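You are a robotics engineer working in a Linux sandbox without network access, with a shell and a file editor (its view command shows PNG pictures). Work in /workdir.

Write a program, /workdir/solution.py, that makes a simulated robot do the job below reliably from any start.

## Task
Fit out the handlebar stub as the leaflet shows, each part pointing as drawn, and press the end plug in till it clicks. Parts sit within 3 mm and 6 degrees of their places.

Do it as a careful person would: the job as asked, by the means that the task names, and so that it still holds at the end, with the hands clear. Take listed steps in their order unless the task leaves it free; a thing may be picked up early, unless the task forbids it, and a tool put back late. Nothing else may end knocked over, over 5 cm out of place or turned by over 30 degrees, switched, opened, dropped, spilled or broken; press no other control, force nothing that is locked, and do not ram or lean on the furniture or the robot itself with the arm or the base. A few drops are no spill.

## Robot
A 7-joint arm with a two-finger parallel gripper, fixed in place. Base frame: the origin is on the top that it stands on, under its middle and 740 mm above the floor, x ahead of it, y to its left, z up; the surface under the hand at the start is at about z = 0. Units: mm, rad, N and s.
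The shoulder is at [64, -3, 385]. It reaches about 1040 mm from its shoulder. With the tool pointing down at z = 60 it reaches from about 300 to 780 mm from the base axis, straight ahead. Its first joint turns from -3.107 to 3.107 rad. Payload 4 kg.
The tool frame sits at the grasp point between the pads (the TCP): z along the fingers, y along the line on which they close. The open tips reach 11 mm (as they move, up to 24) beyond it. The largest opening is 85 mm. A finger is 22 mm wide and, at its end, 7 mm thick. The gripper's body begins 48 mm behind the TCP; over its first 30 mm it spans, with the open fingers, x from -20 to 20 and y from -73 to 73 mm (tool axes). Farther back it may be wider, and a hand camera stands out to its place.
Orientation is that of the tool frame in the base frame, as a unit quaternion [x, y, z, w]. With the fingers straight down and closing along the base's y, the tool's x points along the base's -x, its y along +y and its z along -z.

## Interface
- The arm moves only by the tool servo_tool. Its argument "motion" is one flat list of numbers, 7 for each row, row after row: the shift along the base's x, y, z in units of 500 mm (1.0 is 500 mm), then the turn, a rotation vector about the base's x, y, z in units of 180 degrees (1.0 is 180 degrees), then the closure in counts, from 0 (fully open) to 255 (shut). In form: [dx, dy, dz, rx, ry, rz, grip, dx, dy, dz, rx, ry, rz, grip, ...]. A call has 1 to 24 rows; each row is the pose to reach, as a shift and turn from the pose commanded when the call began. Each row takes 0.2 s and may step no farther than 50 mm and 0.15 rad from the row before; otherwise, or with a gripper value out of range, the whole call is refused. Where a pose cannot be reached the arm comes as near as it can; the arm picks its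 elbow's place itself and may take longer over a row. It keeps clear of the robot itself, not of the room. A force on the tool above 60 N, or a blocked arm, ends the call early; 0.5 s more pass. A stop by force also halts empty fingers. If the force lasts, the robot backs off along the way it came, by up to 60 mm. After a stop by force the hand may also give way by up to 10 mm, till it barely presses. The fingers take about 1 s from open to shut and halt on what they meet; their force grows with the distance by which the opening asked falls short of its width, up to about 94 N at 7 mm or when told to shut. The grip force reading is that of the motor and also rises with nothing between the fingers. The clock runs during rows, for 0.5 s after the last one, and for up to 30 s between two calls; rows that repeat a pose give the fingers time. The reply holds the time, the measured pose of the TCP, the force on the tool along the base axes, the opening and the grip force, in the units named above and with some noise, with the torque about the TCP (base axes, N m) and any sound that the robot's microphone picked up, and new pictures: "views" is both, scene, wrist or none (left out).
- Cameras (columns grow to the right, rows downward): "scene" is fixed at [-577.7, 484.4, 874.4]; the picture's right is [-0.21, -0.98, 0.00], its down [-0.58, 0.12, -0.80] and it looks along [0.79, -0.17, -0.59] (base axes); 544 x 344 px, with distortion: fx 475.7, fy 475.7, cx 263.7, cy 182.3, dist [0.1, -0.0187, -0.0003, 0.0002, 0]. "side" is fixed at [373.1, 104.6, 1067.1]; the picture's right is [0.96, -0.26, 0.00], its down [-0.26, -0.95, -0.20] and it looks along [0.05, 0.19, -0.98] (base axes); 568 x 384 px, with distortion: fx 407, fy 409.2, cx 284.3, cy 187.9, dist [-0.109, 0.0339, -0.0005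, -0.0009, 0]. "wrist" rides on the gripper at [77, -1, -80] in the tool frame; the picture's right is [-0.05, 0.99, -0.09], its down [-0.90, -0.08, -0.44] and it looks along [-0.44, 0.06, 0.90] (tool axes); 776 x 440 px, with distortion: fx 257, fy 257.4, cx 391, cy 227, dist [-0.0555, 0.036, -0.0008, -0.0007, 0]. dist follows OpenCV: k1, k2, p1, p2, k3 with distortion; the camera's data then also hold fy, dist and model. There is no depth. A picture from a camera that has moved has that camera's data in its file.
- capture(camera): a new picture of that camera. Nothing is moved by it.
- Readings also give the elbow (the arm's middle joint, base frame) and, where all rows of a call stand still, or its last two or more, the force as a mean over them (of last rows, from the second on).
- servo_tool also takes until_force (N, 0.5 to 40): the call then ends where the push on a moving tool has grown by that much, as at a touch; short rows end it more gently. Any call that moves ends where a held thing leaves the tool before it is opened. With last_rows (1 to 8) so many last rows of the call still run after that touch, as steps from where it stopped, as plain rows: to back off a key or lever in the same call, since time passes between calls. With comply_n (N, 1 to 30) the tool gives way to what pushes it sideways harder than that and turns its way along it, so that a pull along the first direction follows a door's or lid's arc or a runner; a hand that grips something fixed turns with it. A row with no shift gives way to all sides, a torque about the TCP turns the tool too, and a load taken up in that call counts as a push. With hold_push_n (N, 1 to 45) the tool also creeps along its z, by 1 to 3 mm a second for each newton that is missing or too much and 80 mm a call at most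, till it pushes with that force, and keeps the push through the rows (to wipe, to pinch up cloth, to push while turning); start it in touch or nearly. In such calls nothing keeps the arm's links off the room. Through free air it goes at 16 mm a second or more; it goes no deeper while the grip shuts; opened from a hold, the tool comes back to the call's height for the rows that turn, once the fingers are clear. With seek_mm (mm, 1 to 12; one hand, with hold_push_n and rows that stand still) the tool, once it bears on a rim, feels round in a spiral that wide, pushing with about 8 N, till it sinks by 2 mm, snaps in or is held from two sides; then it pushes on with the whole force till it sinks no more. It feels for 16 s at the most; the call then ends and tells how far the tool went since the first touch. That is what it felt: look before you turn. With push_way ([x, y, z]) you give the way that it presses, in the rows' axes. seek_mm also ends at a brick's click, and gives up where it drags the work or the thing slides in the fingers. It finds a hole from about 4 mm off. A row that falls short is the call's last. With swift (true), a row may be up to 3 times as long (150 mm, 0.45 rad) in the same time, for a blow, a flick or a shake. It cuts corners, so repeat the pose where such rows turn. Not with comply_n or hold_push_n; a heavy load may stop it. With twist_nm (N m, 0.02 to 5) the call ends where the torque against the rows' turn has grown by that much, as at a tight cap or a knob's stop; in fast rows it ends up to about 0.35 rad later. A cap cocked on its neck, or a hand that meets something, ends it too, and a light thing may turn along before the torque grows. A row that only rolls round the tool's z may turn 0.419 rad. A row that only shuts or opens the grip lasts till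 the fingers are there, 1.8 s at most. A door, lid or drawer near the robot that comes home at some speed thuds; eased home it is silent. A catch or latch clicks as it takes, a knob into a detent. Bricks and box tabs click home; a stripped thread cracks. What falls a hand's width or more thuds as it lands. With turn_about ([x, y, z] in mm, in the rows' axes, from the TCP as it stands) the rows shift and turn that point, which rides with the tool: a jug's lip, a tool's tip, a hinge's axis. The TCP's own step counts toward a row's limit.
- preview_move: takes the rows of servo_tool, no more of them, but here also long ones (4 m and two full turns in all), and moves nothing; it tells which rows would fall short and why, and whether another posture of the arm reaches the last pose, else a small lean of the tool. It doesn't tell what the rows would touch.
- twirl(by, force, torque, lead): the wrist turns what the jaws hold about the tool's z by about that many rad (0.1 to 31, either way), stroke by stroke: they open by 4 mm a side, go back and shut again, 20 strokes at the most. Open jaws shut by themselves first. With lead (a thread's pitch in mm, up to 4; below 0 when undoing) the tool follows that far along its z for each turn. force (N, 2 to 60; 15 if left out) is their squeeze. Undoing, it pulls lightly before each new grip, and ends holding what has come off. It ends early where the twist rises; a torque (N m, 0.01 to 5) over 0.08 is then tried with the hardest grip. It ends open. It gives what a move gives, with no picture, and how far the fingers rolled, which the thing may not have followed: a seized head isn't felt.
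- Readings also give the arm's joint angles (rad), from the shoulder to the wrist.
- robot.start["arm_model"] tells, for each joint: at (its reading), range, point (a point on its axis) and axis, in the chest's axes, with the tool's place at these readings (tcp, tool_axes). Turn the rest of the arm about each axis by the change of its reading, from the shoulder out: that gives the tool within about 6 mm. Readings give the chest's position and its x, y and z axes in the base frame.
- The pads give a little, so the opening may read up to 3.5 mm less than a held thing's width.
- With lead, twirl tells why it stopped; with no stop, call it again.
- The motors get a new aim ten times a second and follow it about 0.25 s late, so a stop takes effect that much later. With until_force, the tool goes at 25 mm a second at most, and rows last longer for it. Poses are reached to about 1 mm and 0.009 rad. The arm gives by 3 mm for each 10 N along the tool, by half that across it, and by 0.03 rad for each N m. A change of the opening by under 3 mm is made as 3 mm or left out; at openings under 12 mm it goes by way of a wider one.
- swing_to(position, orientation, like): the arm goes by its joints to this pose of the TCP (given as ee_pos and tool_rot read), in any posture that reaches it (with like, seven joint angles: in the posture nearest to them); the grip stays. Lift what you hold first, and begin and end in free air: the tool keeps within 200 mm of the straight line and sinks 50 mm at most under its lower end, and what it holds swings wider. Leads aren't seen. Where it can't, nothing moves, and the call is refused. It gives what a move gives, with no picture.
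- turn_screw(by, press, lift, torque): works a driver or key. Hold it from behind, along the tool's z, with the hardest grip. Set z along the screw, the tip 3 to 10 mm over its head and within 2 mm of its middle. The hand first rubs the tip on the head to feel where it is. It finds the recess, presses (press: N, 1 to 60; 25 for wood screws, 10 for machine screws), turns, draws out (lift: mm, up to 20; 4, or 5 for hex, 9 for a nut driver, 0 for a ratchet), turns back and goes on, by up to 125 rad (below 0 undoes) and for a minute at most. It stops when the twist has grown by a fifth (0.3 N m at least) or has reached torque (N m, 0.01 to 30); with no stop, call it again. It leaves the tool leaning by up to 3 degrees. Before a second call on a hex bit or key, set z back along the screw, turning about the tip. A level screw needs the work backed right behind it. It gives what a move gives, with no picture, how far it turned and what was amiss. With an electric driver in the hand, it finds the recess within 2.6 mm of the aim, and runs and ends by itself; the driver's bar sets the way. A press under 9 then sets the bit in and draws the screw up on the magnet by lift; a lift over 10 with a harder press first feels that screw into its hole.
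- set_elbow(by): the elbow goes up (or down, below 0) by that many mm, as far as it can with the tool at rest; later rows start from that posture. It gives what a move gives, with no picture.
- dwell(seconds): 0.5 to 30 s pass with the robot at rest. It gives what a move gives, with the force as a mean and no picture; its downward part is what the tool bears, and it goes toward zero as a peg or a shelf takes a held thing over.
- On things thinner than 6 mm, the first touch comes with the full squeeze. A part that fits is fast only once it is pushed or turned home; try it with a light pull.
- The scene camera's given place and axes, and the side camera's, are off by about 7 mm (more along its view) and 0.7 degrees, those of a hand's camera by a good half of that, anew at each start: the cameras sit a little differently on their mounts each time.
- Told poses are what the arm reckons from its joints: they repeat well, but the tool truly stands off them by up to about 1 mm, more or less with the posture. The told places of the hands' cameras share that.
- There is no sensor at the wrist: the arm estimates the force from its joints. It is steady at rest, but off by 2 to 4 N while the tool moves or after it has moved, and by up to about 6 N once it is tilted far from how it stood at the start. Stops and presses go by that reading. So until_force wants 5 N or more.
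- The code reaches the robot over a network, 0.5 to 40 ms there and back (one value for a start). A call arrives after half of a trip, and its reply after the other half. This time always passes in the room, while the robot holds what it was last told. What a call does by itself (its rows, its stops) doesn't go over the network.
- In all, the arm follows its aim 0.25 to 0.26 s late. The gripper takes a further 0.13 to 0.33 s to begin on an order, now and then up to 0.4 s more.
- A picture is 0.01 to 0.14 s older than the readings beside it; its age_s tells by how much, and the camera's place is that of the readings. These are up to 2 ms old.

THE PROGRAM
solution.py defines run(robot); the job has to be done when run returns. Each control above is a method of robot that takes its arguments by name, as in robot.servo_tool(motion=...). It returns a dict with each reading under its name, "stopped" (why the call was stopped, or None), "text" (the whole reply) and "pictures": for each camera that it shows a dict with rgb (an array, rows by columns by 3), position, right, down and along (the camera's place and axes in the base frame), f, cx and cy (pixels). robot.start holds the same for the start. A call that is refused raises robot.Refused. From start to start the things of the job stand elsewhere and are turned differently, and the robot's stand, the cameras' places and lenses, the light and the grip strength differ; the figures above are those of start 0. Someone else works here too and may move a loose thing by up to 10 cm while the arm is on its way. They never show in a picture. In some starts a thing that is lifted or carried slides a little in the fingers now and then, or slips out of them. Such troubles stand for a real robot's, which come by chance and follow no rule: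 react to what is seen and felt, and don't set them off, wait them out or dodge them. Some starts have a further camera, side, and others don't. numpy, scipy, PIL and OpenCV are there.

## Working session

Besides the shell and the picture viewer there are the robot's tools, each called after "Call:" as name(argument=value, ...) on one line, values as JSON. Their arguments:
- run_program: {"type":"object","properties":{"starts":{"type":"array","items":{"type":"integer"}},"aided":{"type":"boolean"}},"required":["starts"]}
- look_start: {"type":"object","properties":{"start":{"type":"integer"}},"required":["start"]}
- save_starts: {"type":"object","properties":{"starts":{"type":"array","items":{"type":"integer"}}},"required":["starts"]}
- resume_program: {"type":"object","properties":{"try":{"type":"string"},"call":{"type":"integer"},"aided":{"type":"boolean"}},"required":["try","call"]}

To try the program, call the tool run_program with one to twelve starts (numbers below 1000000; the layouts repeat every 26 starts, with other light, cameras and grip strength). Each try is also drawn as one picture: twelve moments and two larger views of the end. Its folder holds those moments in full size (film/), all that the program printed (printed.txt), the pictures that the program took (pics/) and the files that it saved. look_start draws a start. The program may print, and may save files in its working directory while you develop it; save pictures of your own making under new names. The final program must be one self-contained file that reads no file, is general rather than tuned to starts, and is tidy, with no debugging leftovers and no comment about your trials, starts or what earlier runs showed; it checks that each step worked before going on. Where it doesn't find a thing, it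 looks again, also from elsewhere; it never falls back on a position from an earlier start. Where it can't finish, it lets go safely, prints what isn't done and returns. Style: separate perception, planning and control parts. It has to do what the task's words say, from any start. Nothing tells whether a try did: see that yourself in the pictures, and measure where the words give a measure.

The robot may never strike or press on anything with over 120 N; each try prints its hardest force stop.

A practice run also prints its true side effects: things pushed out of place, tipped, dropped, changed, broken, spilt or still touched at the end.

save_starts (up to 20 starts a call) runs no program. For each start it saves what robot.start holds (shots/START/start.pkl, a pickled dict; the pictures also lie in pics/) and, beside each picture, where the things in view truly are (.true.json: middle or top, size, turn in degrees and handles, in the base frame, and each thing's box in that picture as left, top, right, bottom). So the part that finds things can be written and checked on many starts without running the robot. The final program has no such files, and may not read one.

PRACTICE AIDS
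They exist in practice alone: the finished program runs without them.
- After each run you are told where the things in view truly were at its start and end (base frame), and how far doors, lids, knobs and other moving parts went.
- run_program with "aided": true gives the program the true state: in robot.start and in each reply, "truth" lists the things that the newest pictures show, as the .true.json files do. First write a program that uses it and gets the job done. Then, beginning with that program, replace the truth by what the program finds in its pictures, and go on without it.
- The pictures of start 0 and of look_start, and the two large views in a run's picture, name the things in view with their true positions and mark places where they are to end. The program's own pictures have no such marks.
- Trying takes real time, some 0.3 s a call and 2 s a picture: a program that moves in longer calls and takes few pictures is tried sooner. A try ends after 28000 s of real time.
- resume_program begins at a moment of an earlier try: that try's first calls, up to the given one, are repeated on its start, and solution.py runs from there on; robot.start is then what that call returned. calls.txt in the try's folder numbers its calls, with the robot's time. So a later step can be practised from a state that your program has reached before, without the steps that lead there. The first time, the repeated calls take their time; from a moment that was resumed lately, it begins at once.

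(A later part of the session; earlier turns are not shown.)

```bash
cd /workdir && cat src/b_models.py src/f_scene.py src/z_debug.py
```

```text
# =============================================================================
# Models of the parts, the stub and the hand
# =============================================================================

BORE = 11.45
TUBE_RADIUS = 11.1
TUBE_TOP = 206.5
COLLAR_TOP = 22.0

# Logarithms of red over green and blue over green against white paper, and of the
# brightness against the top: the usual values, then their spreads.
COLOURS = {
    "teal": ((-0.15, 0.0, -0.3), (0.07, 0.08, 0.35)),
    "steel": ((0.02, 0.0, 0.0), (0.07, 0.1, 0.6)),
    "grey": ((-0.01, 0.02, -0.27), (0.05, 0.08, 0.3)),
    "white": ((-0.01, -0.01, 0.35), (0.05, 0.07, 0.25)),
    "black": ((0.06, -0.04, -1.3), (0.12, 0.18, 0.45)),
    "yellow": ((0.13, -0.85, 0.12), (0.1, 0.3, 0.3)),
    "brass": ((0.26, -0.75, -0.3), (0.13, 0.3, 0.45)),
    "orange": ((0.52, -0.6, -0.1), (0.18, 0.35, 0.4)),
    "blue": ((-0.25, 0.68, -0.2), (0.25, 0.26, 0.5)),
}


def sleeve(colour, radius, height):
    """A bored round body, as its chamfered edges show it."""
    return Rod(colour, (0, 0, 0.4), (0, 0, height - 0.4), radius, BORE)


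def mark(height, *corners):
    return [(x, y, height) for x, y in corners]


STUB = Shape(
    Box("teal", (-44.8, 44.8), (-34.8, 34.8), (0.3, 7.5)),
    Rod("teal", (0, 0, 7.5), (0, 0, COLLAR_TOP - 0.5), 17),
    Rod("steel", (0, 0, COLLAR_TOP), (0, 0, 186), TUBE_RADIUS, rims=(0,)),
    Rod("steel", (0, 0, 185), (0, 0, TUBE_TOP), TUBE_RADIUS, 8.9, rims=(1,)),
    marks=[mark(8, (21.6, -5.1), (31, -5.1), (31, -12.3), (44.5, 0), (31, 12.3),
                (31, 5.1), (21.6, 5.1))])
TUBE_END = Shape(Rod("steel", (0, 0, 170), (0, 0, TUBE_TOP), TUBE_RADIUS, 8.9, rims=(1,)))


@dataclass(frozen=True)
class Pinch:
    """A place for the pads on an upright part. Their lowest corner goes a depth below
    the centre. Yaws are the sides on which the hand's camera may be, and lean is the
    best lean toward that side (degrees). Spots tell where on the pads the centre may
    lie, from -1 at one edge to 1 at the other."""

    centre: tuple
    width: float
    depth: float
    yaws: tuple = tuple(range(0, 360, 15))
    lean: float = 0
    cost: float = 0.0
    spots: tuple = (0,)


def awkward_pinch(width, height):
    """On the bored body from any side, if only with the edges of the pads."""
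    return Pinch((0, 0, height / 2), width, height / 2 - 1.5, tuple(range(0, 360, 10)),
                 cost=2.5, spots=(0, -0.8, 0.8))


@dataclass(frozen=True, eq=False)
class Kind:
    """A kind of part. Its frame has z along the bore and, once it is fitted as the
    leaflet draws it, x along the arrow on the stub's foot. A round one is the same at
    any turn about z, a reversible one when turned over about x. Fallen lists the
    directions that may point up when it lies on another face. Spans are the centres,
    directions and widths of the pinches that then suit it best. Slack is the angle
    (degrees) by which it may seem to point wrong before it is set straight. Slides are
    the heights over its seat at which it may be let go, with their costs."""

    name: str
    height: float
    shape: Shape
    pinches: tuple
    fallen: tuple
    spans: tuple = ()
    round: bool = False
    reversible: bool = False
    soft: bool = False
    slack: float = 3.5
    slides: tuple = ((0, 0), (5, 0.6), (12, 1.2), (25, 2))

    def tilt(self, up):
        """How far from upright it is with this direction up."""
        return np.arccos(np.clip(abs(up[2]) if self.reversible else up[2], -1, 1))

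    def stands(self, pose):
        return self.tilt(pose.R[2]) < 4 * DEG

    def reversal(self, scale):
        return Pose(turn(X * np.pi), self.height * scale * Z)


BLADE = [(50.1, 0, 14.5), (45.2, 0, 35.4), (46.1, 0, 60.1), (53.1, 0, 90.6), (60.1, 0, 102.6)]

SHIFTER = Kind(
    "gear shifter", 14,
    Shape(sleeve("grey", 15.6, 14),
          Box("grey", (-48.6, -14.6), (-15.1, 15.1), (0.8, 13.5)),
          Box("yellow", (-71.4, -48.6), (-11.7, -5.2), (2.9, 13.1)),
          marks=[mark(14, (-44.4, -6.1), (-22, -6.1), (-22, 6.1), (-44.4, 6.1))]),
    pinches=(Pinch((-34, 0, 7), 31, 5.5, (180,)), Pinch((-30, 0, 7), 31, 5.5, (0,)),
             Pinch((0, 0, 7), 31.2, 5.5, (-20, 0, 20), cost=0.5), awkward_pinch(31.2, 14),
             Pinch((-42, 0, 7), 31, 5.5, (180,), cost=0.8, spots=(0, -0.6, 0.6)),
             Pinch((-16.5, 0, 7), 64.4, 5.5, (90, 270), cost=1.5, spots=(-0.7, 0.7))),
    fallen=(-Z, Y, -Y))
LEVER = Kind(
    "brake lever", 16,
    Shape(sleeve("steel", 15.7, 16),
          Box("steel", (-22.7, -15), (-5.6, 5.6), (2.4, 13.4)),
          Box("steel", (15, 58), (-6.4, 6.4), (0.8, 15.2)),
          *[Rod("black", a, b, 5, rims=()) for a, b in zip(BLADE[:3], BLADE[1:4])],
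          Rod("black", BLADE[3], BLADE[4], 5, rims=(1,))),
    pinches=(Pinch((53, 0, 90), 10, 12, (180,), lean=-10),
             Pinch((53, 0, 90), 10, 12, (0,), cost=0.8), awkward_pinch(31.4, 16)),
    fallen=((-0.16, 1, 0), (-0.16, -1, 0), (-1, 0, 0.07)))
BELL = Kind(
    "bell", 12,
    Shape(sleeve("black", 15, 12),
          Box("black", (-5.8, 5.8), (-22.1, -14), (0.6, 4)),
          Box("black", (-5.8, 5.8), (-22.1, -19), (4, 25.4)),
          Rod("brass", (0, -22.1, 21.4), (0, -27.8, 21.4), 17.6, rims=(0,)),
          Dome("brass", (0, -27.3, 21.4), (0, -40.8, 21.4), 17.6)),
    pinches=(Pinch((0, 0, 6), 30, 4.5, tuple(range(45, 136, 15))),
             Pinch((0, -25, 21.4), 35.2, 10, (90, 270), cost=0.8), awkward_pinch(30, 12)),
    fallen=(Y, (0, 0.41, 0.91), (0, -0.59, -0.81), (1, -0.1, 0.1), (-1, -0.1, 0.1)),
    spans=(((0, -12.9, 15.5), Y, 56),))
RING = Kind(
    "lock ring", 10, Shape(sleeve("orange", 16, 10)),
    pinches=(Pinch((0, 0, 5), 32, 3.5),), fallen=(X,), round=True, reversible=True,
    slides=((0, 0), (15, 0.4), (30, 0.75), (45, 1.1)))
GRIP = Kind(
    "rubber grip", 96, Shape(sleeve("black", 15.5, 96)),
    pinches=(Pinch((0, 0, 82), 31, 12),), fallen=(X,), round=True, reversible=True, soft=True)
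BAR_END = Kind(
    "bar end", 24,
    Shape(sleeve("blue", 16.5, 24),
          Box("blue", (-23, -15.5), (-5.7, 5.7), (6.2, 17.8)),
          Rod("blue", (13, 0, 12), (114.1, 0, 12), 11.1, rims=(1,))),
    pinches=(Pinch((0, 0, 12), 33, 9, (160, 180, 200)),
             Pinch((0, 0, 12), 33, 9, (-20, 0, 20), cost=0.3),
             Pinch((40, 0, 12), 22.2, 9, (0, 180), cost=0.6), awkward_pinch(33, 24)),
    fallen=((-0.05, 1, 0),), spans=(((0, 13.5, 12), Z, 24), ((0, -13.5, 12), Z, 24)),
    reversible=True, slack=2.5)
PLUG = Kind(
    "end plug", 9,
    Shape(Rod("white", (0, 0, 0.3), (0, 0, 7.8), 14),
          Rod("white", (0, 0, -14), (0, 0, 0.3), 8.3, rims=(0,))),
    pinches=(Pinch((0, 0, 4), 28, 5),), fallen=(-Z, (0.93, 0, 0.37), X), round=True,
    slides=((4, 0),))

LEAFLET_ORDER = (SHIFTER, LEVER, BELL, RING, GRIP, RING, BAR_END, PLUG)

MAST = np.array([-70, 115])
ROBOT_STAND = Body(Shape(Box("black", (-130, 135), (-145, 230), (0, 115)),
                         Rod("black", (*MAST, 100), (*MAST, 700), 90),
                         Rod("white", (60, 0, 100), (60, 0, 440), 75)), Pose())

OPENINGS, COUNTS = (0, 13.1, 31.9, 52.1, 69.5, 85.2), (255, 215, 160, 100, 50, 0)
PAD_WIDTH, PAD_LENGTH = 22, 37.5
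PAD_MIDDLE = Pose(p=14 * Z)
OPEN_PAD_EDGES = np.vstack([
    line_samples(*np.multiply(line, (1, side, 1)), pitch) for side in (-1, 1) for *line, pitch in [
        ((-11, 42.6, -22), (-11, 42.6, 6), 1), ((-6, 42.6, 11), (6, 42.6, 11), 1),
        ((9.6, 44, 9.6), (9.6, 48.5, 9.6), 0.3), ((11, 44, -26.5), (11, 49, -26.5), 0.5),
        ((9, 42.6, -26.5), (-9, 42.6, -26.5), 2)]])


def finger_reach(opening):
    """How far the finger tips stand beyond the TCP: they swing on links."""
    return 24 - 57.15 + np.sqrt(57.15 ** 2 - (opening / 2 - 6.2) ** 2)


def link(a, b, width, thickness):
    """A bar of a finger's linkage between two (y, z) places of the tool frame."""
    a, b = np.array([0, *a]), np.array([0, *b])
    slant = turn(X * np.arctan2(a[1] - b[1], b[2] - a[2]))
    return Box("black", (-width / 2, width / 2), (-thickness / 2, thickness / 2),
               (-4, np.linalg.norm(b - a) + 4), Pose(slant, a))


def finger_solids(opening):
    tip, y = finger_reach(opening), opening / 2
    knee = np.interp(opening, (13, 85), (56, 63)), np.interp(opening, (13, 85), (-63, -84))
    solids = []
    for side in (-1, 1):
        solids += [
            Box("black", (-11, 11), (side * y, side * (y + 7)), (tip - PAD_LENGTH, tip)),
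            Box("black", (-7.5, 7.5), (side * (y + 6), side * (y + 13)), (tip - 42, tip - 4.5)),
            link((side * (y + 7.5), tip - 45), (side * (y + 24), tip - 48), 27, 13),
            link((side * (y + 7), tip - 45), (side * 12.7, -76), 37, 12),
            link((side * (y + 25), tip - 48), (side * knee[0], knee[1]), 39, 12),
            link((side * 30, -84), (side * knee[0], knee[1]), 20, 20)]
    return solids


PALM = (Box("black", (-16, 16), (-24, 24), (-70, -48)),
        Box("black", (-18, 18), (-42, 42), (-100, -66)),
        Rod("black", (0, 0, -97), (0, 0, -250), 39))


def hand_in_sight(tool, opening):
    """What the hand's camera sees of the hand."""
    return Body(Shape(*finger_solids(opening), *PALM), tool)


class Hand:
    """The gripper with its camera, whose pose is given, in the tool frame."""

    def __init__(self, camera):
        self.wrist = Shape(*PALM,
                           Rod("white", (0, 0, -245), (0, 0, -350), 52),
                           Box("black", (-55, -33), (-18, 18), (-116, -79)),
                           Box("white", (30, 77), (-47, 47), (-162, -136)),
                           Box("black", (-13, 13), (-13, 13), (-27, -1), camera),
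                           Rod("black", (35, 0, -117), camera((0, 0, -18)), 7))

    @lru_cache(64)
    def pieces(self, opening):
        """Pads, links and wrist, each with the distance that it keeps from things."""
        fingers = finger_solids(opening)
        pads = fingers[0], fingers[len(fingers) // 2]
        return ((Shape(*pads), 1), (Shape(*[s for s in fingers if s not in pads]), 3),
                (self.wrist, 6))


# =============================================================================
# Perception: the scene
# =============================================================================

ALL_YAWS = np.arange(0, 360, 15) * DEG
ALL_DIRECTIONS = [np.sqrt(1 - z * z) * heading(2.4 * i) + z * Z
                  for i, z in enumerate(np.linspace(-0.97, 0.97, 36))]


def find_stub(views, near):
    """The stub as the hand's camera shows it round a place, or None."""
    calibrate_on_fingers(views)
    found = []
    for foot in [near, *spot_stub_feet(views)[:4]]:
        if np.linalg.norm(foot - near) < 350 and any(v.shows(foot[None])[0] for v in views):
            search = Search(STUB, 1.0, views, Palette(views, foot))
            for guess in search.guesses([foot], 0, [np.eye(3)], ALL_YAWS)[:2]:
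                stub = refine(guess, views, (10, 10, 5, 0, 0, 0.2), (5, 3, 2, 1.5))
                found.append((search.merit(stub), stub))
    merit, stub = max(found, key=lambda result: result[0], default=(0, None))
    return stub if merit > 0.25 else None


@dataclass(eq=False)
class Part:
    """One of the leaflet's parts. It has no body while its place isn't known. Tried
    are the grasps in which it has been let go in order to stand it up."""

    kind: Kind
    body: Body = None
    tried: tuple = ()

    @property
    def upright(self):
        return self.kind.stands(self.body.pose)


@dataclass(frozen=True)
class Play:
    """How far a part may be off along and round three axes, as a rule and after a jolt,
    and the blurs with which it is fitted as a rule."""

    usual: tuple
    jolt: tuple
    blurs: tuple = (3, 2, 1.2, 0.8)


STANDING = Play((1.5, 1.5, 0.3, 0, 0, 2 * DEG), (10, 10, 0, 0, 0, 0.2))
LYING = Play((1.5, 1.5, 0.4, DEG, DEG, 2 * DEG), (10, 10, 0, 0, 0, 0.2))
IN_HAND = Play((0.1,) * 3 + (0.1 * DEG,) * 3, (7, 0, 7, 0.15, 0.15, 0.15), (1.2, 0.8))
ON_STUB = Play((0.2, 0.2, 0.15, 0.3 * DEG, 0.3 * DEG, 2 * DEG), (0, 0, 12, 0, 0, 0.25))


class Scene:
    """The stub, the parts and the room round them. The stack holds the fitted parts."""

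    def __init__(self, stub, views):
        calibrate_on_fingers(views)
        self.palette = Palette(views, stub.pose.p)
        search = Search(STUB, 1.0, views[::2], self.palette)
        guesses = search.guesses([stub.middle], 0, [np.eye(3)], ALL_YAWS)
        self.stub, = calibrate((guesses or [stub])[:1], views, (5, 3, 2, 1.5, 1))
        self.relief = Relief(self.stub.pose.p)
        self.parts, self.stack = [Part(kind) for kind in LEAFLET_ORDER], []
        self.lost_at, self.clutter = [], np.zeros_like(self.relief.nearby)
        self.find_missing(views)
        found = [p for p in self.loose if p.body.axis[2] > 0.999]
        self.stub, *bodies = calibrate([self.stub] + [p.body for p in found], views, (1.5, 1, 0.7))
        for part, body in zip(found, bodies):
            part.body = body

    @property
    def level(self):
        return self.stub.pose.p[2]

    @property
    def tube_top(self):
        return self.stub.point(TUBE_TOP * Z)

    @property
    def missing(self):
        return [part for part in self.parts if part.body is None]

    @property
    def loose(self):
        return [part for part in self.parts if part.body and part not in self.stack]

    @property
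    def due(self):
        """The parts that may go on next."""
        return [part for part in self.parts
                if part not in self.stack and part.kind is LEAFLET_ORDER[len(self.stack)]]

    def bodies(self, but=None):
        return [self.stub] + [p.body for p in self.parts if p.body and p is not but]

    def seat(self, part):
        """The part's body as the leaflet draws it."""
        step = (self.stack.index(part) if part in self.stack
                else LEAFLET_ORDER.index(part.kind, len(self.stack)))
        below = sum(kind.height for kind in LEAFLET_ORDER[:step])
        height = TUBE_TOP if part.kind is PLUG else COLLAR_TOP + below
        return Body(part.kind.shape, Pose(self.stub.pose.R, self.stub.point(height * Z)),
                    self.stub.scale)

    def off_tube(self, body):
        """How far the tube's end is from the line of a part's bore."""
        return np.hypot(*body.pose.local(self.tube_top)[:2])

    def on_tube(self, body):
        return self.off_tube(body) < 6 and body.corners[:, 2].min() < self.tube_top[2] - 3.5

    def yaw_on_stub(self, body):
        return bearing(body.pose.R[:, 0] @ self.stub.pose.R)

    def sits_well(self, part):
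        """Whether a fitted part points as drawn and is down. A plug is down at its click."""
        down = part.kind is PLUG or part.body.pose.p[2] < self.seat(part).pose.p[2] + 4
        return down and (part.kind.round or abs(self.yaw_on_stub(part.body)) < part.kind.slack * DEG)

    def search_for(self, part, views, alone=True):
        return Search(part.kind.shape, self.stub.scale, views, self.palette, self.bodies(part), alone)

    def sight(self, part, body, views):
        """How many times over the views show a body of the part."""
        return sum(view.shows(body.skin, self.bodies(part)).mean() for view in views)

    def locate(self, part, views):
        """The part's body on the top, or None. It is looked for upright, then fallen, then
        leaning on something; the less likely a pose is, the more merit it has to show."""
        search, allowed = self.search_for(part, views), self.relief.top & ~self.clutter
        seeds, best, score = search.seeds(self.relief.places + 8 * Z, allowed, 6), None, 0
        for ups, count, leeway, doubt, enough in (
                ([Z], 4, (5, 5, 0, 0, 0, 0.2), 0, 1),
                (part.kind.fallen, 8, (5, 5, 0.3, 0.05, 0.05, 0.2), 0.05, 0.42),
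                (ALL_DIRECTIONS, 16, (5, 5, 2, 0.2, 0.2, 0.2), 0.09, 0.33)):
            rests = [turn_onto(unit(up), Z) for up in ups]
            for guess in search.guesses(seeds[:1 + 24 // len(ups)], self.level, rests, ALL_YAWS, 3)[:count]:
                body = refine(guess, views, leeway, (4, 2.5, 1.5, 1), search.known)
                merit = search.merit(body) - doubt
                if merit > score and allowed[self.relief.index(body.middle)] and self.sight(part, body, views) > 1.4:
                    best, score = body, merit
            if score > enough:
                return best
        return None

    def locate_on_stub(self, part, views):
        """The body of the part that went on last, or None. It may be at any height and
        turn, or hang cocked on the tube's end."""
        search, seat = self.search_for(part, views, alone=False), self.seat(part)
        turns = [seat.pose.R @ turn(Z * yaw) for yaw in ([0] if part.kind.round else ALL_YAWS)]
        level = [Pose(rotation, seat.pose.p + rise * Z) for rotation in turns
                 for rise in np.arange(0, self.tube_top[2] - seat.pose.p[2] + 1, 8)]
        cocked = [Pose(turn(heading(side) * tilt * DEG) @ rotation, self.tube_top - 4 * Z)
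                  for rotation in turns for side in ALL_YAWS[::2] for tilt in (12, 28)]
        bodies = []
        for poses, leeway in ((level, (0.2, 0.2, 1, 0.005, 0.005, 0.2)), (cocked, (1, 1, 1, 0.1, 0.1, 0.2))):
            bodies += [refine(guess, views, leeway, (4, 2.5, 1.5, 1), search.known, guess.pose)
                       for guess in sorted(map(seat.at, poses), key=search.colour_share)[-4:]]
        return search.best(bodies, 0.33)

    def find_missing(self, views):
        """Looks for the parts that are missing, and for those that seem to have moved."""
        for view in views:
            self.relief.carve(view, self.palette)
        moved = [part for part in self.loose if self.sight(part, part.body, views) > 1.5
                 and support(part.body, views, self.bodies(part)) < 0.35]
        plainest_last = BAR_END, RING, GRIP, SHIFTER, BELL, PLUG, LEVER
        for part in sorted(self.missing + moved, key=lambda p: plainest_last.index(p.kind)):
            part.body = self.locate(part, views) or part.body
        if not self.missing:
            self.clutter = np.isfinite(self.relief.heights(self.bodies()))

    def forget(self, part):
        self.lost_at.append(np.append(part.body.middle[:2], self.level))
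        part.body = None

    def watch(self, view):
        """Forgets the loose parts in whose place the view shows the bare top."""
        for part in self.loose:
            inside, others = part.body.point(part.kind.shape.filling[::7]), self.bodies(part)
            seen = view.shows(inside, others)
            bare = sample(self.palette.read(view)[1], view.project(inside[seen]))
            if seen.mean() > 0.5 and bare.mean() > 0.6 and support(part.body, [view], others) < 0.3:
                self.forget(part)

    def follow(self, part, views, play, frame=None, earlier=()):
        """Fits a part anew, also to the earlier views unless it has had a jolt since.
        Tells whether the views bear it out, as far as they show it."""
        others = self.bodies(part)
        frame = frame or Pose(p=part.body.pose.p if part in self.stack else part.body.middle)
        if self.sight(part, part.body, views) < 0.25:
            return True
        body = refine(part.body, [*earlier, *views], play.usual, play.blurs, others, frame)
        nudges = [0 * np.array(play.jolt)] + [sign * n for n in np.diag(play.jolt) if n.any() for sign in (-1, 1)]
        starts = [frame @ Pose(turn(n[3:]), n[:3]) @ frame.inverse() @ part.body.pose for n in nudges]
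        bodies = [body] + [refine(body.at(start), views, np.maximum(np.divide(play.jolt, 4.5), play.usual),
                                  (8, 5, 3, 2, 1.2, 0.8), others, frame) for start in starts]
        supports = [support(b, views, others) - 0.15 * (b is not body) for b in bodies]
        if max(supports) < 0.27:
            return False
        body = bodies[np.argmax(supports)]
        unspun = Pose(turn_onto(part.body.axis, body.axis) @ part.body.pose.R, body.pose.p)
        part.body = body.at(unspun) if part.kind.round else body
        return True

    def check_stack(self, views):
        """Fits the parts on the stub anew. Forgets the last one if it isn't there."""
        last = self.stack[-1]
        for part in self.stack[:-1]:
            if not part.kind.round:
                self.follow(part, views, ON_STUB)
        self.follow(last, views, ON_STUB)
        body = (self.search_for(last, views, alone=False).best([last.body], 0.25)
                or self.locate_on_stub(last, views))
        if body:
            last.body = body
        else:
            self.forget(self.stack.pop())

    def tube_offset(self, view):
        """How far the tube's end seems to stand off its place from the arm's posture."""
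        end = replace(self.stub, shape=TUBE_END)
        seen = refine(end, [view], (0.3, 0.3, 0.12, 0, 0, 0), (2.5, 1.5, 1), self.bodies()[1:])
        return seen.pose.p - end.pose.p


# ---- dev only ----
import pickle as _pk, time as _tm, traceback as _tb
_LOG=[]; _REC=[]
_LIVE=[]
def _log(*a):
    _LOG.append(' '.join(str(x) for x in a))
    if _LIVE: _LIVE[0].write(_LOG[-1]+'\n'); _LIVE[0].flush()
def _r(x,n=1): return np.round(np.asarray(x,float),n).tolist()
class _Proxy:
    def __init__(s,robot):
        s._r=robot; s.Refused=robot.Refused; s.start=robot.start; _REC.append(('start',{},s._strip(robot.start))); s.n=0
    def _strip(s,r):
        r=dict(r); r['pictures']={k:dict(p,rgb=cv2.imencode('.png',np.ascontiguousarray(p['rgb']),[cv2.IMWRITE_PNG_COMPRESSION,1])[1]) for k,p in r.get('pictures',{}).items()}; return r
    def __getattr__(s,name):
        def f(**k):
            try: r=getattr(s._r,name)(**k)
            except s.Refused as e: _REC.append((name,k,str(e))); _log('      REFUSED',name,e); raise
            s.n+=1
            _REC.append((name,k,s._strip(r)))
            o={a:b for a,b in k.items() if a not in('motion','views','position','orientation','like','push_way')}
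            m=k.get('motion'); st=r['stopped']
            _log(f"      #{s.n} {r['time_s']:.0f}s {name[:5]}",(f"{len(m)//7}r {_r(np.array(m[-7:-4])*500)}" if m else ''),*o.values(),'->',_r(r['ee_pos']),'F',_r(r['wrist_force'],0),'w',r['grip_width'],r['grip_force'],'PIC' if r.get('pictures') else '',r.get('heard',''),('touch' if 'as much as was asked' in st else st) if st else '','SHORT' if 'reach' in r['text'] else '',r.get('the tool went since the first touch',''))
            return r
        return f
def _wrap(cls,name,before=None,after=None):
    g=getattr(cls,name)
    def f(self,*a,**k):
        c=before(self,*a,**k) if before else None
        t=_tm.process_time(); r=g(self,*a,**k)
        if after: after(self,r,c,_tm.process_time()-t,*a,**k)
        return r
    setattr(cls,name,f)
def _b(b): return None if b is None else f"{_r(b.pose.p)} yaw {bearing(b.pose.R[:,0])/DEG:.1f} up {_r(b.pose.R[2],2)}"
def _acc(a):
    g=a.grasp; f=g.family; R=a.poses[0].R
    d=((f[0].centre,)+f[1:]) if f and isinstance(f[0],Pinch) else f"{_r(g.tool((0,0,14)),0)} w{g.width:.0f} lean {np.arccos(min(1,-R[2,2]))/DEG*np.sign(-R[2,0]):.0f}"
    return f"[{d} open {a.opening:.0f} n{len(a.poses)} c{a.cost:.2f} at {_r(a.body.pose.p,0)} tilt {np.arccos(np.clip(a.body.axis[2],-1,1))/DEG:.0f}]"
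def _err(part,b):
    T=[t for t in next((r[2]['truth'] for r in _REC[::-1] if not isinstance(r[2],str) and r[2].get('truth')),[]) if t['name'].endswith(part.kind.name)]
    if not T or b is None: return ''
    c=(b.corners.min(0)+b.corners.max(0))/2; t=min(T,key=lambda t:np.linalg.norm(t['centre']-c))
    return f" | err {_r(c-t['centre'])} yaw {0 if part.kind.round else wrap(bearing(b.pose.R[:,0])-t['yaw']*DEG)/DEG:.1f} tilt {np.arccos(np.clip(b.axis[2],-1,1))/DEG:.0f}/{t.get('tilt')}"
def _sh(self,r,b0,t,part,views,play,frame=None,**k):
    known=self.bodies(part); b=part.body; d,s=b0.pose.gap(b.pose); R=frame.R if frame else np.eye(3)
    _log('    follow',{STANDING:'top',LYING:'lying',IN_HAND:'hand',ON_STUB:'stub'}[play],part.kind.name,'' if r else 'LOST','d',_r(d@R),'rot',_r(s@R/DEG),f'sup {support(b0,views,known):.2f}>{support(b,views,known):.2f}',
         f"off {b.pose.p[2]-self.seat(part).pose.p[2]:.1f} {self.yaw_on_stub(b)/DEG:.1f} merit {self.search_for(part,views,False).merit(b):.2f}" if play is ON_STUB else '',_err(part,b))
def _mv(s,r,c,t,p): _log('PLAN',*((r.part.kind.name,{'MOUNT':'stub','STRAIGHTEN':'stub'}.get(r.purpose.name,r.purpose.name),_acc(r.picking),_acc(r.placing)) if r else ['NONE']),f'{t:.1f}s')
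_wrap(Scene,'follow',lambda s,p,*a,**k:p.body,_sh)
_wrap(Scene,'tube_offset',None,lambda s,r,c,t,*a:_log('    tube',_r(r,2)))
_wrap(Scene,'forget',lambda s,p:_log('    forget',p.kind.name))
_wrap(Scene,'locate',None,lambda s,r,c,t,p,v,*a:_log('    locate',p.kind.name,_b(r),r and round(s.search_for(p,v).merit(r),2),f'{t:.1f}s',_err(p,r)))
_wrap(Scene,'locate_on_stub',None,lambda s,r,c,t,p,v,*a:_log('    locate on stub',p.kind.name,_b(r),f'{t:.1f}s',_err(p,r)))
_wrap(Scene,'__init__',None,lambda s,r,c,t,st,v:_log('scene',_b(s.stub),round(s.stub.scale,3),'top',_r(s.tube_top[2]),'mount',_r(v[0].mount.error[:3]),f'{t:.0f}s'))
_wrap(Planner,'next_move',None,_mv)
_wrap(Planner,'straightening',lambda s,p:_log('STRAIGHTEN',p.kind.name),_mv)
_wrap(Job,'line_up',None,lambda s,r,c,t,*a:_log('    rim',_r(r),'end',_r(s.way.poses[0].p)))
_wrap(Job,'set_down',lambda s,w:_log('    set_down',w and _acc(w)))
_print=print
def print(*a): _log('!!',*a)
_run=run
def run(robot):
    import resource
    _LIVE.append(open('log.txt','w'))
    try: _run(_Proxy(robot))
    except Exception: print(_tb.format_exc()[-900:])
    finally: _log('MB',resource.getrusage(0).ru_maxrss//1000,'cpu',round(_tm.process_time())); _pk.dump(_REC,open('rec.pkl','wb'))
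```

```bash
cd /workdir && cat src/h_plan.py
```

```text
# =============================================================================
# Planning
# =============================================================================

def tool_turn(yaw, lean=0.0):
    """The tool pointing down with its camera toward yaw; a lean lowers the camera."""
    return turn(Z * yaw) @ turn(Y * lean) @ np.diag([1.0, -1.0, -1.0])


class Kinematics:
    """The arm's postures with the elbow up."""

    def __init__(self, start):
        model = start["arm_model"]
        chest = Pose(np.transpose(start["chest axes"]), start["chest position"])
        self.known = np.array(model["at"])
        self.limits = np.array(model["range"])
        self.pivots, self.axes = chest(model["point"]), unit(model["axis"]) @ chest.R.T
        self.tool = chest @ Pose(Rotation.from_matrix(model["tool_axes"]).as_matrix().T, model["tcp"])
        self.stretched, pivots, axes = self.forward(np.zeros(7))
        self.senses = np.sign(axes[:, 1] + axes[:, 2])
        self.shoulder = np.append(pivots[0, :2], pivots[1, 2])
        self.sideways = pivots[5, 1] - pivots[0, 1]
        self.upper, self.fore, self.hand = np.diff([*pivots[1::2, 2], self.stretched.p[2]])
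        self.spans = (abs(self.upper + self.fore * np.exp(1j * (self.limits[3, 1] - 0.04))),
                      self.upper + self.fore - 11)

    def forward(self, joints):
        """The tool's pose, and each joint's pivot and axis."""
        moved, pivots, axes = Pose(), [], []
        for pivot, axis, angle in zip(self.pivots, self.axes, joints - self.known):
            pivots.append(moved(pivot))
            axes.append(moved.R @ axis)
            moved = moved @ Pose().turned(turn(axis * angle), pivot)
        return moved @ self.tool, np.array(pivots), np.array(axes)

    def wrist(self, tool):
        """The wrist's place from the shoulder."""
        return tool((0, 0, -self.hand)) - self.shoulder

    def reaches(self, tool):
        wrist = self.wrist(tool)
        return np.hypot(*wrist[:2]) > 150 and self.spans[0] < np.linalg.norm(wrist) < self.spans[1]

    def drawn_in(self, tool):
        """The tool's pose, drawn toward the robot as far as it takes to reach it."""
        wrist = self.wrist(tool)
        excess = np.hypot(*wrist[:2]) - np.sqrt((self.spans[1] - 1) ** 2 - wrist[2] ** 2)
        return tool.shifted(-max(excess, 0) * heading(bearing(wrist)))

    def posture(self, tool, near=None):
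        """Joint angles for a pose in reach, continuing those of a pose nearby."""
        wrist = self.wrist(tool)
        radius = np.hypot(*wrist[:2])
        out = np.sqrt(radius ** 2 - self.sideways ** 2)
        waist = bearing(wrist) - np.arcsin(self.sideways / radius)
        elbow = np.arccos(np.clip((out ** 2 + wrist[2] ** 2 - self.upper ** 2 - self.fore ** 2)
                                  / (2 * self.upper * self.fore), -1, 1))
        lift = np.arctan2(out, wrist[2]) - np.arctan2(
            self.fore * np.sin(elbow), self.upper + self.fore * np.cos(elbow))
        rest = (turn(Z * waist) @ turn(Y * (lift + elbow))).T @ tool.R @ self.stretched.R.T
        joints = self.senses * [waist, lift, 0, elbow, np.arctan2(rest[1, 2], rest[0, 2]),
                                angle_between(rest[:, 2], Z), np.arctan2(rest[2, 1], -rest[2, 0])]
        near = np.zeros(7) if near is None else near
        if abs(wrap(joints[4] - near[4])) > np.pi / 2 + abs(joints[5]):
            joints[4:] = joints[4] + np.pi, -joints[5], joints[6] + np.pi
        return near + wrap(joints - near)

    def legs(self, joints, tool):
        """Poses and postures that lead from the joints to the tool's pose without sinking."""
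        start = self.forward(joints)[0]
        low, high = (self.limits + (0.02, -0.02)).T
        end, legs = np.clip(self.posture(tool), low, high), []
        for share in np.linspace(0, 1, 2 + int(np.abs(end - joints).max()))[1:-1]:
            posture = joints + share * (end - joints)
            pose = self.forward(posture)[0]
            tilt = angle_between(pose.R[2], start.R[2] + share * (tool.R[2] - start.R[2]))
            height = start.toward(tool, share).p[2] + 80 * tilt
            raised = self.posture(self.drawn_in(pose.shifted((height - pose.p[2]) * Z)), posture)
            raised[5] = min(raised[5], high[5] - 0.05)
            legs.append((self.forward(raised)[0], posture))
        return legs + [(tool, end)]

    def strain(self, joints):
        """Grows from 0 as joints come near their ends and the upper arm near the robot's
        mast; over 1 the other joints can't make up for it."""
        upper_arm = np.linspace(self.shoulder, self.forward(joints)[1][3], 20)[:, :2]
        crowding = max(0, 140 - np.linalg.norm(upper_arm - MAST, axis=1).min()) / 60
        joints = joints.copy()
        if abs(joints[5]) < 0.25:
            joints[4], joints[6] = 0, joints[4] + joints[6]
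        room = np.minimum(joints - self.limits[:, 0], self.limits[:, 1] - joints)
        return crowding + max(0, 0.7 - 2 * room[[4, 6]].min(), 1.2 - 6 * room[[0, 1, 5]].min())


# Looks at a place: the camera's side (degrees from the far one), how far out and how high.
FIRST_LOOKS = ((150, 100, 400), (90, 60, 400))
SURVEY = ((150, 160, 345), (120, 15, 300), (90, 160, 345), (30, 160, 345), (0, 15, 300),
          (-30, 160, 345), (-90, 160, 345), (-120, 15, 300), (-150, 160, 345))
SEARCH = ((135, 70, 330), (45, 70, 330), (-45, 70, 330), (-135, 70, 330))
INSPECTION = ((150, 80, 305), (30, 80, 305), (-90, 80, 305))
STRAIGHT_DOWN = ((90, 0, 305), (-90, 0, 305), (0, 0, 305))


def viewpoints(kinematics, place, looks):
    """The tool's poses for those of the looks that the arm can take."""
    poses = []
    for side, out, height in looks:
        yaw = bearing(place - kinematics.shoulder) + side * DEG
        tool = Pose(tool_turn(yaw, -out / 16 * DEG), place + out * heading(yaw) + height * Z)
        poses.append(kinematics.drawn_in(tool))
    return [p for p in poses if kinematics.reaches(p) and kinematics.strain(kinematics.posture(p)) < 1]


LEANS = range(-55, 46, 5)


@dataclass(frozen=True, eq=False)
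class Grasp:
    """The tool's pose in a part's frame. Grasps of one family mount a part alike."""

    tool: Pose
    width: float
    cost: float = 0.0
    family: tuple = ()

    @property
    def spot(self):
        return self.tool(PAD_MIDDLE.p)


def pinching_pose(centre, width, depth, yaw, lean, spot=0):
    """The tool's pose with the centre at a spot of the pads' breadth at its height."""
    side, slope = (1 if lean >= 0 else -1), max(np.tan(abs(lean)), 1e-6)
    far = max(-depth / slope, depth * slope - PAD_WIDTH / np.cos(lean))
    corner = centre - depth * Z - side * np.interp(spot, (-1, 1), (far, depth * slope)) * heading(yaw)
    rotation = tool_turn(yaw, lean)
    return Pose(rotation, corner - rotation @ (side * PAD_WIDTH / 2, 0, finger_reach(width)))


@lru_cache(16)
def grasps_of(kind, scale):
    """All grasps of an upright part, the best first."""
    found = [Grasp(pinching_pose(np.multiply(p.centre, scale), p.width * scale,
                                 (p.depth + 1.5) * scale - 1.5, yaw * DEG, lean * DEG, spot),
                   p.width * scale, p.cost + abs(lean - p.lean) / (50 if lean > 0 else 35) + abs(spot),
                   (p, lean, 0 if kind.round else yaw, spot))
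             for p in kind.pinches for yaw in p.yaws for lean in LEANS for spot in p.spots]
    return sorted(found, key=lambda grasp: grasp.cost)


def fallen_grasps(kind, body):
    """All grasps of a part that lies on another face."""
    up, floor, found = body.pose.R[2], body.corners[:, 2].min(), []
    waists = [waist for solid in kind.shape.solids for waist in solid.waists(up)]
    for i, (centre, across, width) in enumerate([*waists, *kind.spans]):
        if abs(across @ up) < 0.3 and 8 < width < 60:
            cost = np.linalg.norm(centre - kind.shape.middle) / 40 if i < len(waists) else -1
            cost += 2 * (abs(across @ up) > 0.15)
            centre, width = body.point(centre), width * body.scale
            for side, lean, spot in lattice((-90, 90), LEANS, (0, -0.5, 0.5)).reshape(-1, 3):
                tool = body.pose.inverse() @ pinching_pose(
                    centre, width, min(centre[2] - floor - 0.8, 8),
                    bearing(body.pose.R @ across) + side * DEG, lean * DEG, spot)
                if kind.reversible and tool.R[2, 2] > 0:
                    tool = kind.reversal(body.scale) @ tool
                found.append(Grasp(tool, width, cost + abs(lean) / 100 + abs(spot), (*centre, side, spot)))
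    return found


def rough_grasps(body):
    """Grasps from all sides that are good enough to draw a body over the top."""
    floor = body.corners[:, 2].min()
    for spot, lean in lattice((0, -0.7, 0.7), sorted(LEANS[::2], key=abs)).reshape(-1, 2):
        for centre in [body.point(solid.ball[0]) for solid in body.shape.solids if solid.ball[1] > 12]:
            for yaw in ALL_YAWS:
                depth = min(centre[2] - floor - 0.8, 8)
                tool = pinching_pose(centre, 30, depth, yaw, lean * DEG, spot)
                x, y, z = tool.local(body.skin).T
                between = y[(np.abs(x) < PAD_WIDTH / 2 + 1) & (z < finger_reach(30) + 1)]
                if len(between) and 8 < np.ptp(between) < 65:
                    tool = tool @ Pose(p=(between.min() + between.max()) / 2 * Y)
                    yield Grasp(body.pose.inverse() @ tool, np.ptp(between))


@dataclass(frozen=True)
class Release:
    """How a part is let go over the origin of a level top, and how it then comes to lie."""

    held: Pose
    lying: Pose
    cost: float


def best_release(kind, scale, grasp, hand):
    """The release that leaves a part most nearly upright after the shortest fall."""
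    shape, away, best = kind.shape, -grasp.tool.R[:, 2], None
    middle, axis = shape.middle * scale, unit(np.cross(away, Z))
    pieces = [(middle - grasp.tool(piece.corners), distance) for spare in (0, 9)
              for piece, distance in hand.pieces(round(grasp.width + spare))]
    for tilt in np.arange(0, angle_between(away, Z) + DEG, 5 * DEG):
        held = turn(axis * tilt)
        height = max(shape.standing_height(held[2]) * scale + 0.3,
                     *[(arms @ held[2]).max() + distance for arms, distance in pieces])
        fall = height - shape.standing_height(held[2]) * scale
        if best is None or best.cost > 0.3 + fall / 4:
            rest = max((shape.settled(*turn(axis * (tilt + doubt))[2].round(2)) for doubt in (0, 10 * DEG)),
                       key=kind.tilt) if tilt else Z
            rest = Z if rest[2] > 0.99 else rest
            low = shape.standing_height(rest) * scale + 0.3
            best = cheapest([best, Release(
                Pose(held, height * Z) @ Pose(p=-middle),
                Pose(turn_onto(held @ rest, Z) @ held, low * Z) @ Pose(p=-middle),
                0.3 * (tilt > 0) + fall / 4 + (height - low) / 12 + 4 * kind.tilt(rest))])
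    return best


@dataclass(eq=False)
class Access:
    """A way for the hand to a body: poses from the grasp up to where the arm may swing."""

    body: Body
    grasp: Grasp
    opening: float
    poses: list
    cost: float
    blockers: list

    def stretch(self, start, end):
        """The poses on the way from one height of the tool to another."""
        x, y, z = np.transpose([pose.p for pose in self.poses])
        passed = sorted(z[(z - start) * (z - end) < 0], reverse=bool(end < start))
        return [Pose(self.poses[0].R, (np.interp(h, z, x), np.interp(h, z, y), h))
                for h in (*passed, end)]

    def in_grasp(self, grasp):
        return replace(self, grasp=grasp, body=self.body.at(self.poses[0] @ grasp.tool.inverse()))

    def ending_at(self, tool):
        return replace(self, poses=[tool.shifted(pose.p - self.poses[0].p) for pose in self.poses])

    def passing(self, tool):
        on_way, = self.stretch(tool.p[2], tool.p[2])
        return self.ending_at(tool.shifted(self.poses[0].p - on_way.p))


Purpose = Enum("Purpose", "MOUNT SHIFT DRAG STRAIGHTEN")


@dataclass
class Move:
    """Which part to take next, how to take it and how to put it on the stub or the top."""

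    purpose: Purpose
    part: Part
    picking: Access
    placing: Access

    @property
    def cost(self):
        return self.picking.cost + self.placing.cost


def cheapest(options):
    return min(filter(None, options), key=lambda option: option.cost, default=None)


class Planner:
    """Chooses grasps and ways for the hand in the scene as it stands. A tight planner
    keeps no margin from the things that aren't modelled."""

    BLOCKED = 4.0

    def __init__(self, scene, hand, kinematics, shunned=(), tight=False):
        self.scene, self.hand, self.kinematics, self.shunned = scene, hand, kinematics, shunned
        margin = ndimage.minimum_filter if tight else ndimage.maximum_filter
        self.heights = margin(scene.relief.heights(scene.bodies()), 3)
        self.scale, self.swing_level = scene.stub.scale, scene.tube_top[2] + 70
        self.known_sites = {}

    def way_up(self, tool, body, straight, aside):
        """Poses from the tool's up to the swing level, or None if some are out of reach."""
        poses = [tool] + ([tool.shifted(aside + 50 * Z)] if aside.any() else [])
        rise = self.swing_level - min(body.corners[:, 2].min(), tool.p[2] - 22)
        high = tool.shifted(aside + rise * Z)
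        if not self.kinematics.reaches(high):
            poses.append(tool.shifted(aside + straight * Z))
        poses.append(self.kinematics.drawn_in(high))
        return poses if all(map(self.kinematics.reaches, poses)) else None

    def arm_strain(self, poses):
        """The strain on the way down, and more than 1 if the forearm nears the stub."""
        joints, strain = None, 0
        for share in (0, 0.4, 0.7, 1):
            place = poses[-1].p + share * (poses[0].p - poses[-1].p)
            joints = self.kinematics.posture(Pose(poses[0].R, place), joints)
            strain = max(strain, self.kinematics.strain(joints))
        pivots = self.kinematics.forward(joints)[1]
        forearm = Rod("white", pivots[3], pivots[5], 75)
        return strain + 2 * (forearm.distance(self.scene.tube_top) < 0)

    def over_relief(self, poses, opening):
        """Whether the hand stays above the top and what isn't modelled on it."""
        for shape, distance in self.hand.pieces(round(opening)):
            if poses[0](shape.corners)[:, 2].min() < self.scene.level + distance - 0.5:
                return False
            for pose in poses:
                points = pose(shape.skin(10))
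                if (points[:, 2] < self.heights[self.scene.relief.index(points)]).any():
                    return False
        return True

    def clearance(self, poses, opening, body, carried=None):
        """The spare room between a body and the hand, with what it carries, on its way."""
        shifts = np.vstack([np.linspace(a.p, b.p, 2 + int(np.linalg.norm(b.p - a.p) / 7))
                            for a, b in zip(poses, poses[1:])]) - poses[0].p
        pieces = [(Body(shape, poses[0]), d) for shape, d in self.hand.pieces(round(opening))]
        room = 20.0
        for piece, distance in pieces + ([(carried, None)] if carried else []):
            corners = piece.corners
            low, high = corners.min(0) + shifts.min(0) - 25, corners.max(0) + shifts.max(0) + 25
            points = body.skin[np.all((body.skin > low) & (body.skin < high), 1)]
            if len(points):
                if piece is carried:
                    distance = min(0, piece.shape.gap(piece.own(points)) - 4)
                passing = shifts[shifts[:, 2] <= points[:, 2].max() - low[2]]
                swept = piece.own((points - passing[:, None]).reshape(-1, 3))
                room = min(room, piece.shape.gap(swept) * piece.scale - distance)
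        return room

    def access(self, part, body, grasp, on_stub=False, aslant=False):
        """The best way to a part's body in a grasp, or None. A leaning hand comes from
        above if it can, or rather along its fingers if it is to come aslant."""
        tool = body.pose @ grasp.tool
        if not self.kinematics.reaches(tool) or any(tool.distance(p, 100) < 40 for p in self.shunned):
            return None
        straight = self.scene.tube_top[2] + 30 - body.corners[:, 2].min() if on_stub else 60
        asides = [0 * Z] + ([] if on_stub or tool.R[2, 2] < -0.97 else [-50 * heading(bearing(tool.R[:, 2]))])
        for aside in asides[::-1] if aslant else asides:
            poses = self.way_up(tool, body, straight, aside)
            strain = self.arm_strain(poses) if poses else 2
            if strain <= 1 and self.clearance([tool, tool], grasp.width + 4, body) > 0:
                found = None
                for spare in (9,) if on_stub else (18, 9):
                    option = Access(body, grasp, grasp.width + spare, poses,
                                    strain + 0.3 * aside.any() + 0.2 * (spare < 18), [])
                    found = cheapest([found, self.checked(option, part, on_stub)])
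                    if found and found.cost < option.cost + 0.2 and not found.blockers:
                        break
                if found:
                    return found
        return None

    def checked(self, access, part, on_stub):
        """The access with the cost of tight places and of loose parts in its way, or None."""
        poses, opening, body = access.poses, access.opening, access.body
        if not self.over_relief(poses, opening) or self.clearance(poses, opening, body) < 0:
            return None
        tightest, blockers = 20, []
        for fixed in [self.scene.stub, *[p.body for p in self.scene.stack if p is not part], ROBOT_STAND]:
            room = self.clearance(poses, opening, fixed, None if on_stub else body)
            if room < (0 if on_stub else 2):
                return None
            tightest = tightest if on_stub else min(tightest, room)
        for other in self.scene.loose:
            if other is not part:
                room = self.clearance(poses, opening, other.body, body)
                if room < 2.5 or (on_stub and body.distance(other.body.skin).min() < 3):
                    blockers.append(other)
                else:
                    tightest = min(tightest, room)
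        return replace(access, blockers=blockers,
                       cost=access.cost + max(0, 10 - tightest) / 15 + self.BLOCKED * len(blockers))

    def picking(self, part, grasp):
        """The best way to a loose part, the grasp's own cost included."""
        body = part.body
        poses = [body.pose] + [body.pose @ part.kind.reversal(body.scale)] * part.kind.reversible
        way = cheapest(self.access(part, body.at(pose), grasp) for pose in poses
                       if (pose.R @ grasp.tool.R)[2, 2] < -0.4)
        return way and replace(way, cost=way.cost + grasp.cost)

    def mounting(self, part, grasp, yaws=None):
        """The best way to bring a part down the stub. Where the hand has no room, the
        part slides the last bit."""
        seat, best = self.scene.seat(part), None
        for slide, cost in part.kind.slides:
            for yaw in yaws or (ALL_YAWS if part.kind.round else [0]):
                if best is None or best.cost > cost + 0.25:
                    body = seat.at(seat.pose @ Pose(turn(Z * yaw), slide * Z))
                    found = self.access(part, body, grasp, on_stub=True)
                    best = cheapest([best, found and replace(found, cost=found.cost + cost)])
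        return best

    def mountings(self, part):
        """The ways to mount a part in its better grasps, the best first."""
        ways, found = {}, []
        for grasp in grasps_of(part.kind, self.scale):
            if all(grasp.cost < way.grasp.cost + way.cost + 0.5 for way in found):
                if grasp.family not in ways:
                    ways[grasp.family] = self.mounting(part, grasp)
                if ways[grasp.family]:
                    found.append(ways[grasp.family].in_grasp(grasp))
        return sorted(found, key=lambda way: way.grasp.cost + way.cost)

    def release(self, part, grasp):
        return best_release(part.kind, self.scale, grasp, self.hand)

    def righting_grasps(self, part, body):
        """The grasps of a fallen part, first those in which it can best be stood up.
        Spots at which that has been tried before come later."""
        def cost(grasp):
            tries = sum(np.linalg.norm(grasp.spot - other.spot) < 15 for other in part.tried)
            return grasp.cost + self.release(part, grasp).cost + tries

        return sorted((replace(grasp, cost=cost(grasp)) for grasp in fallen_grasps(part.kind, body)),
                      key=lambda grasp: grasp.cost)

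    def handiness(self, part):
        """How free and easy to reach each place on the top is; 0 where there is no room."""
        scene, relief = self.scene, self.scene.relief
        free = np.isinf(self.heights)
        for body in scene.bodies(part) + [scene.seat(p) for p in scene.parts] + [ROBOT_STAND]:
            free[relief.index(body.skin)] = False
        radius = np.linalg.norm((relief.places - self.kinematics.shoulder)[..., :2], axis=2)
        room = relief.depth_in(free & relief.nearby)
        return (200 + np.minimum(room, 110 + room / 5) - np.abs(radius - 510) / 4) * (room > 35)

    def roomy_places(self, part):
        """Places on the top for a part, the handiest first, and one near where it is."""
        places, score = self.scene.relief.places, self.handiness(part)
        peaks = (score == ndimage.maximum_filter(score, 11)) & (score > 0)
        near = (score - np.linalg.norm(places - part.body.middle, axis=2)).argmax()
        found = [*places[peaks][np.argsort(-score[peaks])[:5]], places.reshape(-1, 3)[near]]
        return [(x, y, self.scene.level) for x, y, _ in found]

    def sites(self, part, lying):
        """Level frames on the top for a part that will lie so, each with the cost of
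        taking it from there as the next move needs, the best first."""
        body, wanted, found = part.body.at(lying), {}, []
        upright = part.kind.stands(lying)
        for grasp in ([way.grasp for way in self.mountings(part)] if upright
                      else self.righting_grasps(part, body)):
            wanted.setdefault(grasp.family, grasp)
        for rank, place in enumerate(self.roomy_places(part)):
            frames = [Pose(turn(Z * yaw), place) for yaw in ALL_YAWS[::2]]
            ways = [cheapest(self.access(part, body.at(frame @ lying), grasp)
                             for grasp in list(wanted.values())[:3]) for frame in frames]
            ways = [cheapest(ways)] * len(ways) if part.kind.round and upright else ways
            found += [((way.cost if way else self.BLOCKED) + rank / 10, frame)
                      for way, frame in zip(ways, frames)]
        return sorted(found, key=lambda option: option[0])

    def track_is_free(self, part, picking, end):
        """Whether a part that was taken so can go just over the top to the tool's end pose."""
        kinematics, relief, start = self.kinematics, self.scene.relief, picking.poses[0]
        joints, width = kinematics.posture(start, kinematics.posture(picking.poses[-1])), picking.grasp.width
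        for i, share in enumerate(np.linspace(0, 1, 2 + int(start.distance(end, 100) / 15))[1:]):
            tool = start.toward(end, share)
            body, joints = part.body.at(tool @ picking.grasp.tool.inverse()), kinematics.posture(tool, joints)
            if (not kinematics.reaches(tool) or kinematics.strain(joints) > 0.7
                    or not self.over_relief([tool], width)
                    or i > 1 and np.isfinite(self.heights[relief.index(body.skin)]).any()
                    or any(self.clearance([tool, tool], width, other, body) < min(2 * i, 5)
                           for other in self.scene.bodies(part) + [ROBOT_STAND])):
                return False
        return True

    def setting_down(self, part, grasp, drawn_from=None):
        """The best way to put a held part on the top, or None. A part that is drawn from
        where it was taken needs a free track."""
        release, best = self.release(part, grasp), None
        key = (part, *release.lying.R.round(1).ravel())
        if key not in self.known_sites:
            self.known_sites[key] = self.sites(part, release.lying)
        for cost, frame in self.known_sites[key]:
            body = part.body.at(frame @ release.held)
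            if cost < (best.cost if best else 2 if drawn_from else np.inf) and body.distance_moved(part.body) > 25:
                way = self.access(part, body, grasp, aslant=not part.kind.stands(release.held))
                if way and not way.blockers and (not drawn_from or self.track_is_free(part, drawn_from, way.poses[0])):
                    best = cheapest([best, replace(way, cost=way.cost + cost)])
        return best

    def shifting(self, part, waiting=()):
        """A move that brings a part to a better place or stands it up, or first shifts
        one that is in its way."""
        pickings = []
        for grasp in (grasps_of(part.kind, self.scale) if part.upright
                      else self.righting_grasps(part, part.body)):
            if sum(way.cost < grasp.cost + 0.2 for way in pickings) < 6:
                way = self.picking(part, grasp)
                if way and not set(way.blockers) & set(waiting):
                    pickings.append(way)
        pickings.sort(key=lambda way: way.cost)
        free, best = [way for way in pickings if not way.blockers][:8], None
        for purpose in [Purpose.DRAG] * bool(part.upright) + [Purpose.SHIFT]:
            moves = (Move(purpose, part, way, self.setting_down(part, way.grasp, purpose is Purpose.DRAG and way))
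                     for way in free)
            best = best or cheapest(move for move in moves if move.placing)
        for blocker in dict.fromkeys(p for way in pickings for p in way.blockers):
            best = best or self.shifting(blocker, (*waiting, part))
        return best or self.dragging(part)

    def dragging(self, part):
        """A move that draws a part out of a spot where it can't be taken, or None."""
        body = part.body
        shifts = np.array([0 * Z] + [far * heading(yaw) for far in (60, 120) for yaw in ALL_YAWS[::2]])
        scores = self.handiness(part)[self.scene.relief.index(body.middle + shifts)]
        shifts = [shifts[i] for i in np.argsort(-scores) if scores[i] > scores[0] + 10]
        for picking in (self.access(part, body, grasp) for grasp in rough_grasps(body) if shifts):
            for shift in shifts if picking and not picking.blockers else ():
                placing = self.access(part, body.at(body.pose.shifted(shift)), picking.grasp)
                if placing and not placing.blockers and self.track_is_free(part, picking, placing.poses[0]):
                    return Move(Purpose.DRAG, part, picking, placing)
        return None

    def straightening(self, part):
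        """A move that turns a fitted part toward its seat and brings it down, or None."""
        yaw = self.scene.yaw_on_stub(part.body)
        yaw -= 0 if part.kind.round else np.clip(yaw, -40 * DEG, 40 * DEG)
        for grasp in grasps_of(part.kind, self.scale):
            picking = self.access(part, part.body, grasp, on_stub=True)
            placing = picking and self.mounting(part, grasp, [yaw])
            if placing and not picking.blockers + placing.blockers:
                return Move(Purpose.STRAIGHTEN, part, picking, placing)
        return None

    def next_move(self, parts):
        """The move that brings one of these like parts nearer to being fitted, or None."""
        placings, best = self.mountings(parts[0]), None
        if not placings:
            return None
        if placings[0].blockers:
            return self.shifting(placings[0].blockers[0])
        for placing in placings:
            for part in parts:
                promising = not best or placing.grasp.cost + placing.cost < best.cost
                if part.upright and promising and not placing.blockers:
                    picking = self.picking(part, placing.grasp)
                    if picking and not picking.blockers:
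                        best = cheapest([best, Move(Purpose.MOUNT, part, picking, placing)])
        for part in parts:
            best = best or self.shifting(part)
        return best
```

```bash
cd /workdir && ls runs | tail -30 && cat dev/t24.py && cat dev/lg.sh && grep -h -o -i "[a-z ,]*left the[a-z ,.]*\|[a-z ,]*leaves[a-z ,.]*" runs/*/log.txt | sort | uniq -c | sort -rn | head
```

```text
016_start2
016_start3
017_start0
017_start1
017_start3
017_start5
017_start6
017_start7
018_start7
019_start7
020_start10
020_start11
020_start8
020_start9
021_start10
021_start11
021_start12
021_start13
022_start14
022_start15
022_start16
022_start17
023_start18
023_start19
023_start20
023_start21
024_start10
024_start18
024_start19
024_start9
import glob,re,os
for d in sorted(glob.glob('runs/0*')):
    if not os.path.exists(d+'/log.txt'): continue
    L=open(d+'/log.txt').read().split('\n'); sc=[re.search(r'\] (\d\.\d+) top',l) for l in L if l.startswith('scene')]
    if not sc or not sc[0]: continue
    s=float(sc[0][1]); on=False; out=[]
    for l in L:
        if l.startswith('PLAN'):
            on='rubber grip' in l; cur=[]; 
            if on: out.append(cur)
        elif on:
            m=re.search(r' w (\S+) (\S+)',l)
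            if m and float(m[1])<38:
                t=f"{31*s-float(m[1]):.1f}/{float(m[2]):.1f}"
                if not cur or '/' not in cur[-1] or abs(float(cur[-1].split('/')[1])-float(m[2]))>1.0 or abs(float(cur[-1].split('/')[0])-(31*s-float(m[1])))>0.3: cur.append(t)
                if 'left the tool' in l: cur.append('LEFT')
    if out: print(d[5:],s,' | '.join(' '.join(c[:9]) for c in out[:5]))
#!/bin/bash
# lg.sh start : compact log of the newest run on that start
d=$(ls -d /workdir/runs/*_start$1 2>/dev/null | tail -1); [ -d /workdir/runs/$1 ] && d=/workdir/runs/$1
sed 's/  */ /g; s/\.0\([],]\)/\1/g; s/, /,/g' $d/log.txt
     54  the held thing left the tool
      9   thud the held thing left the tool
      2   thud, thud the held thing left the tool
```

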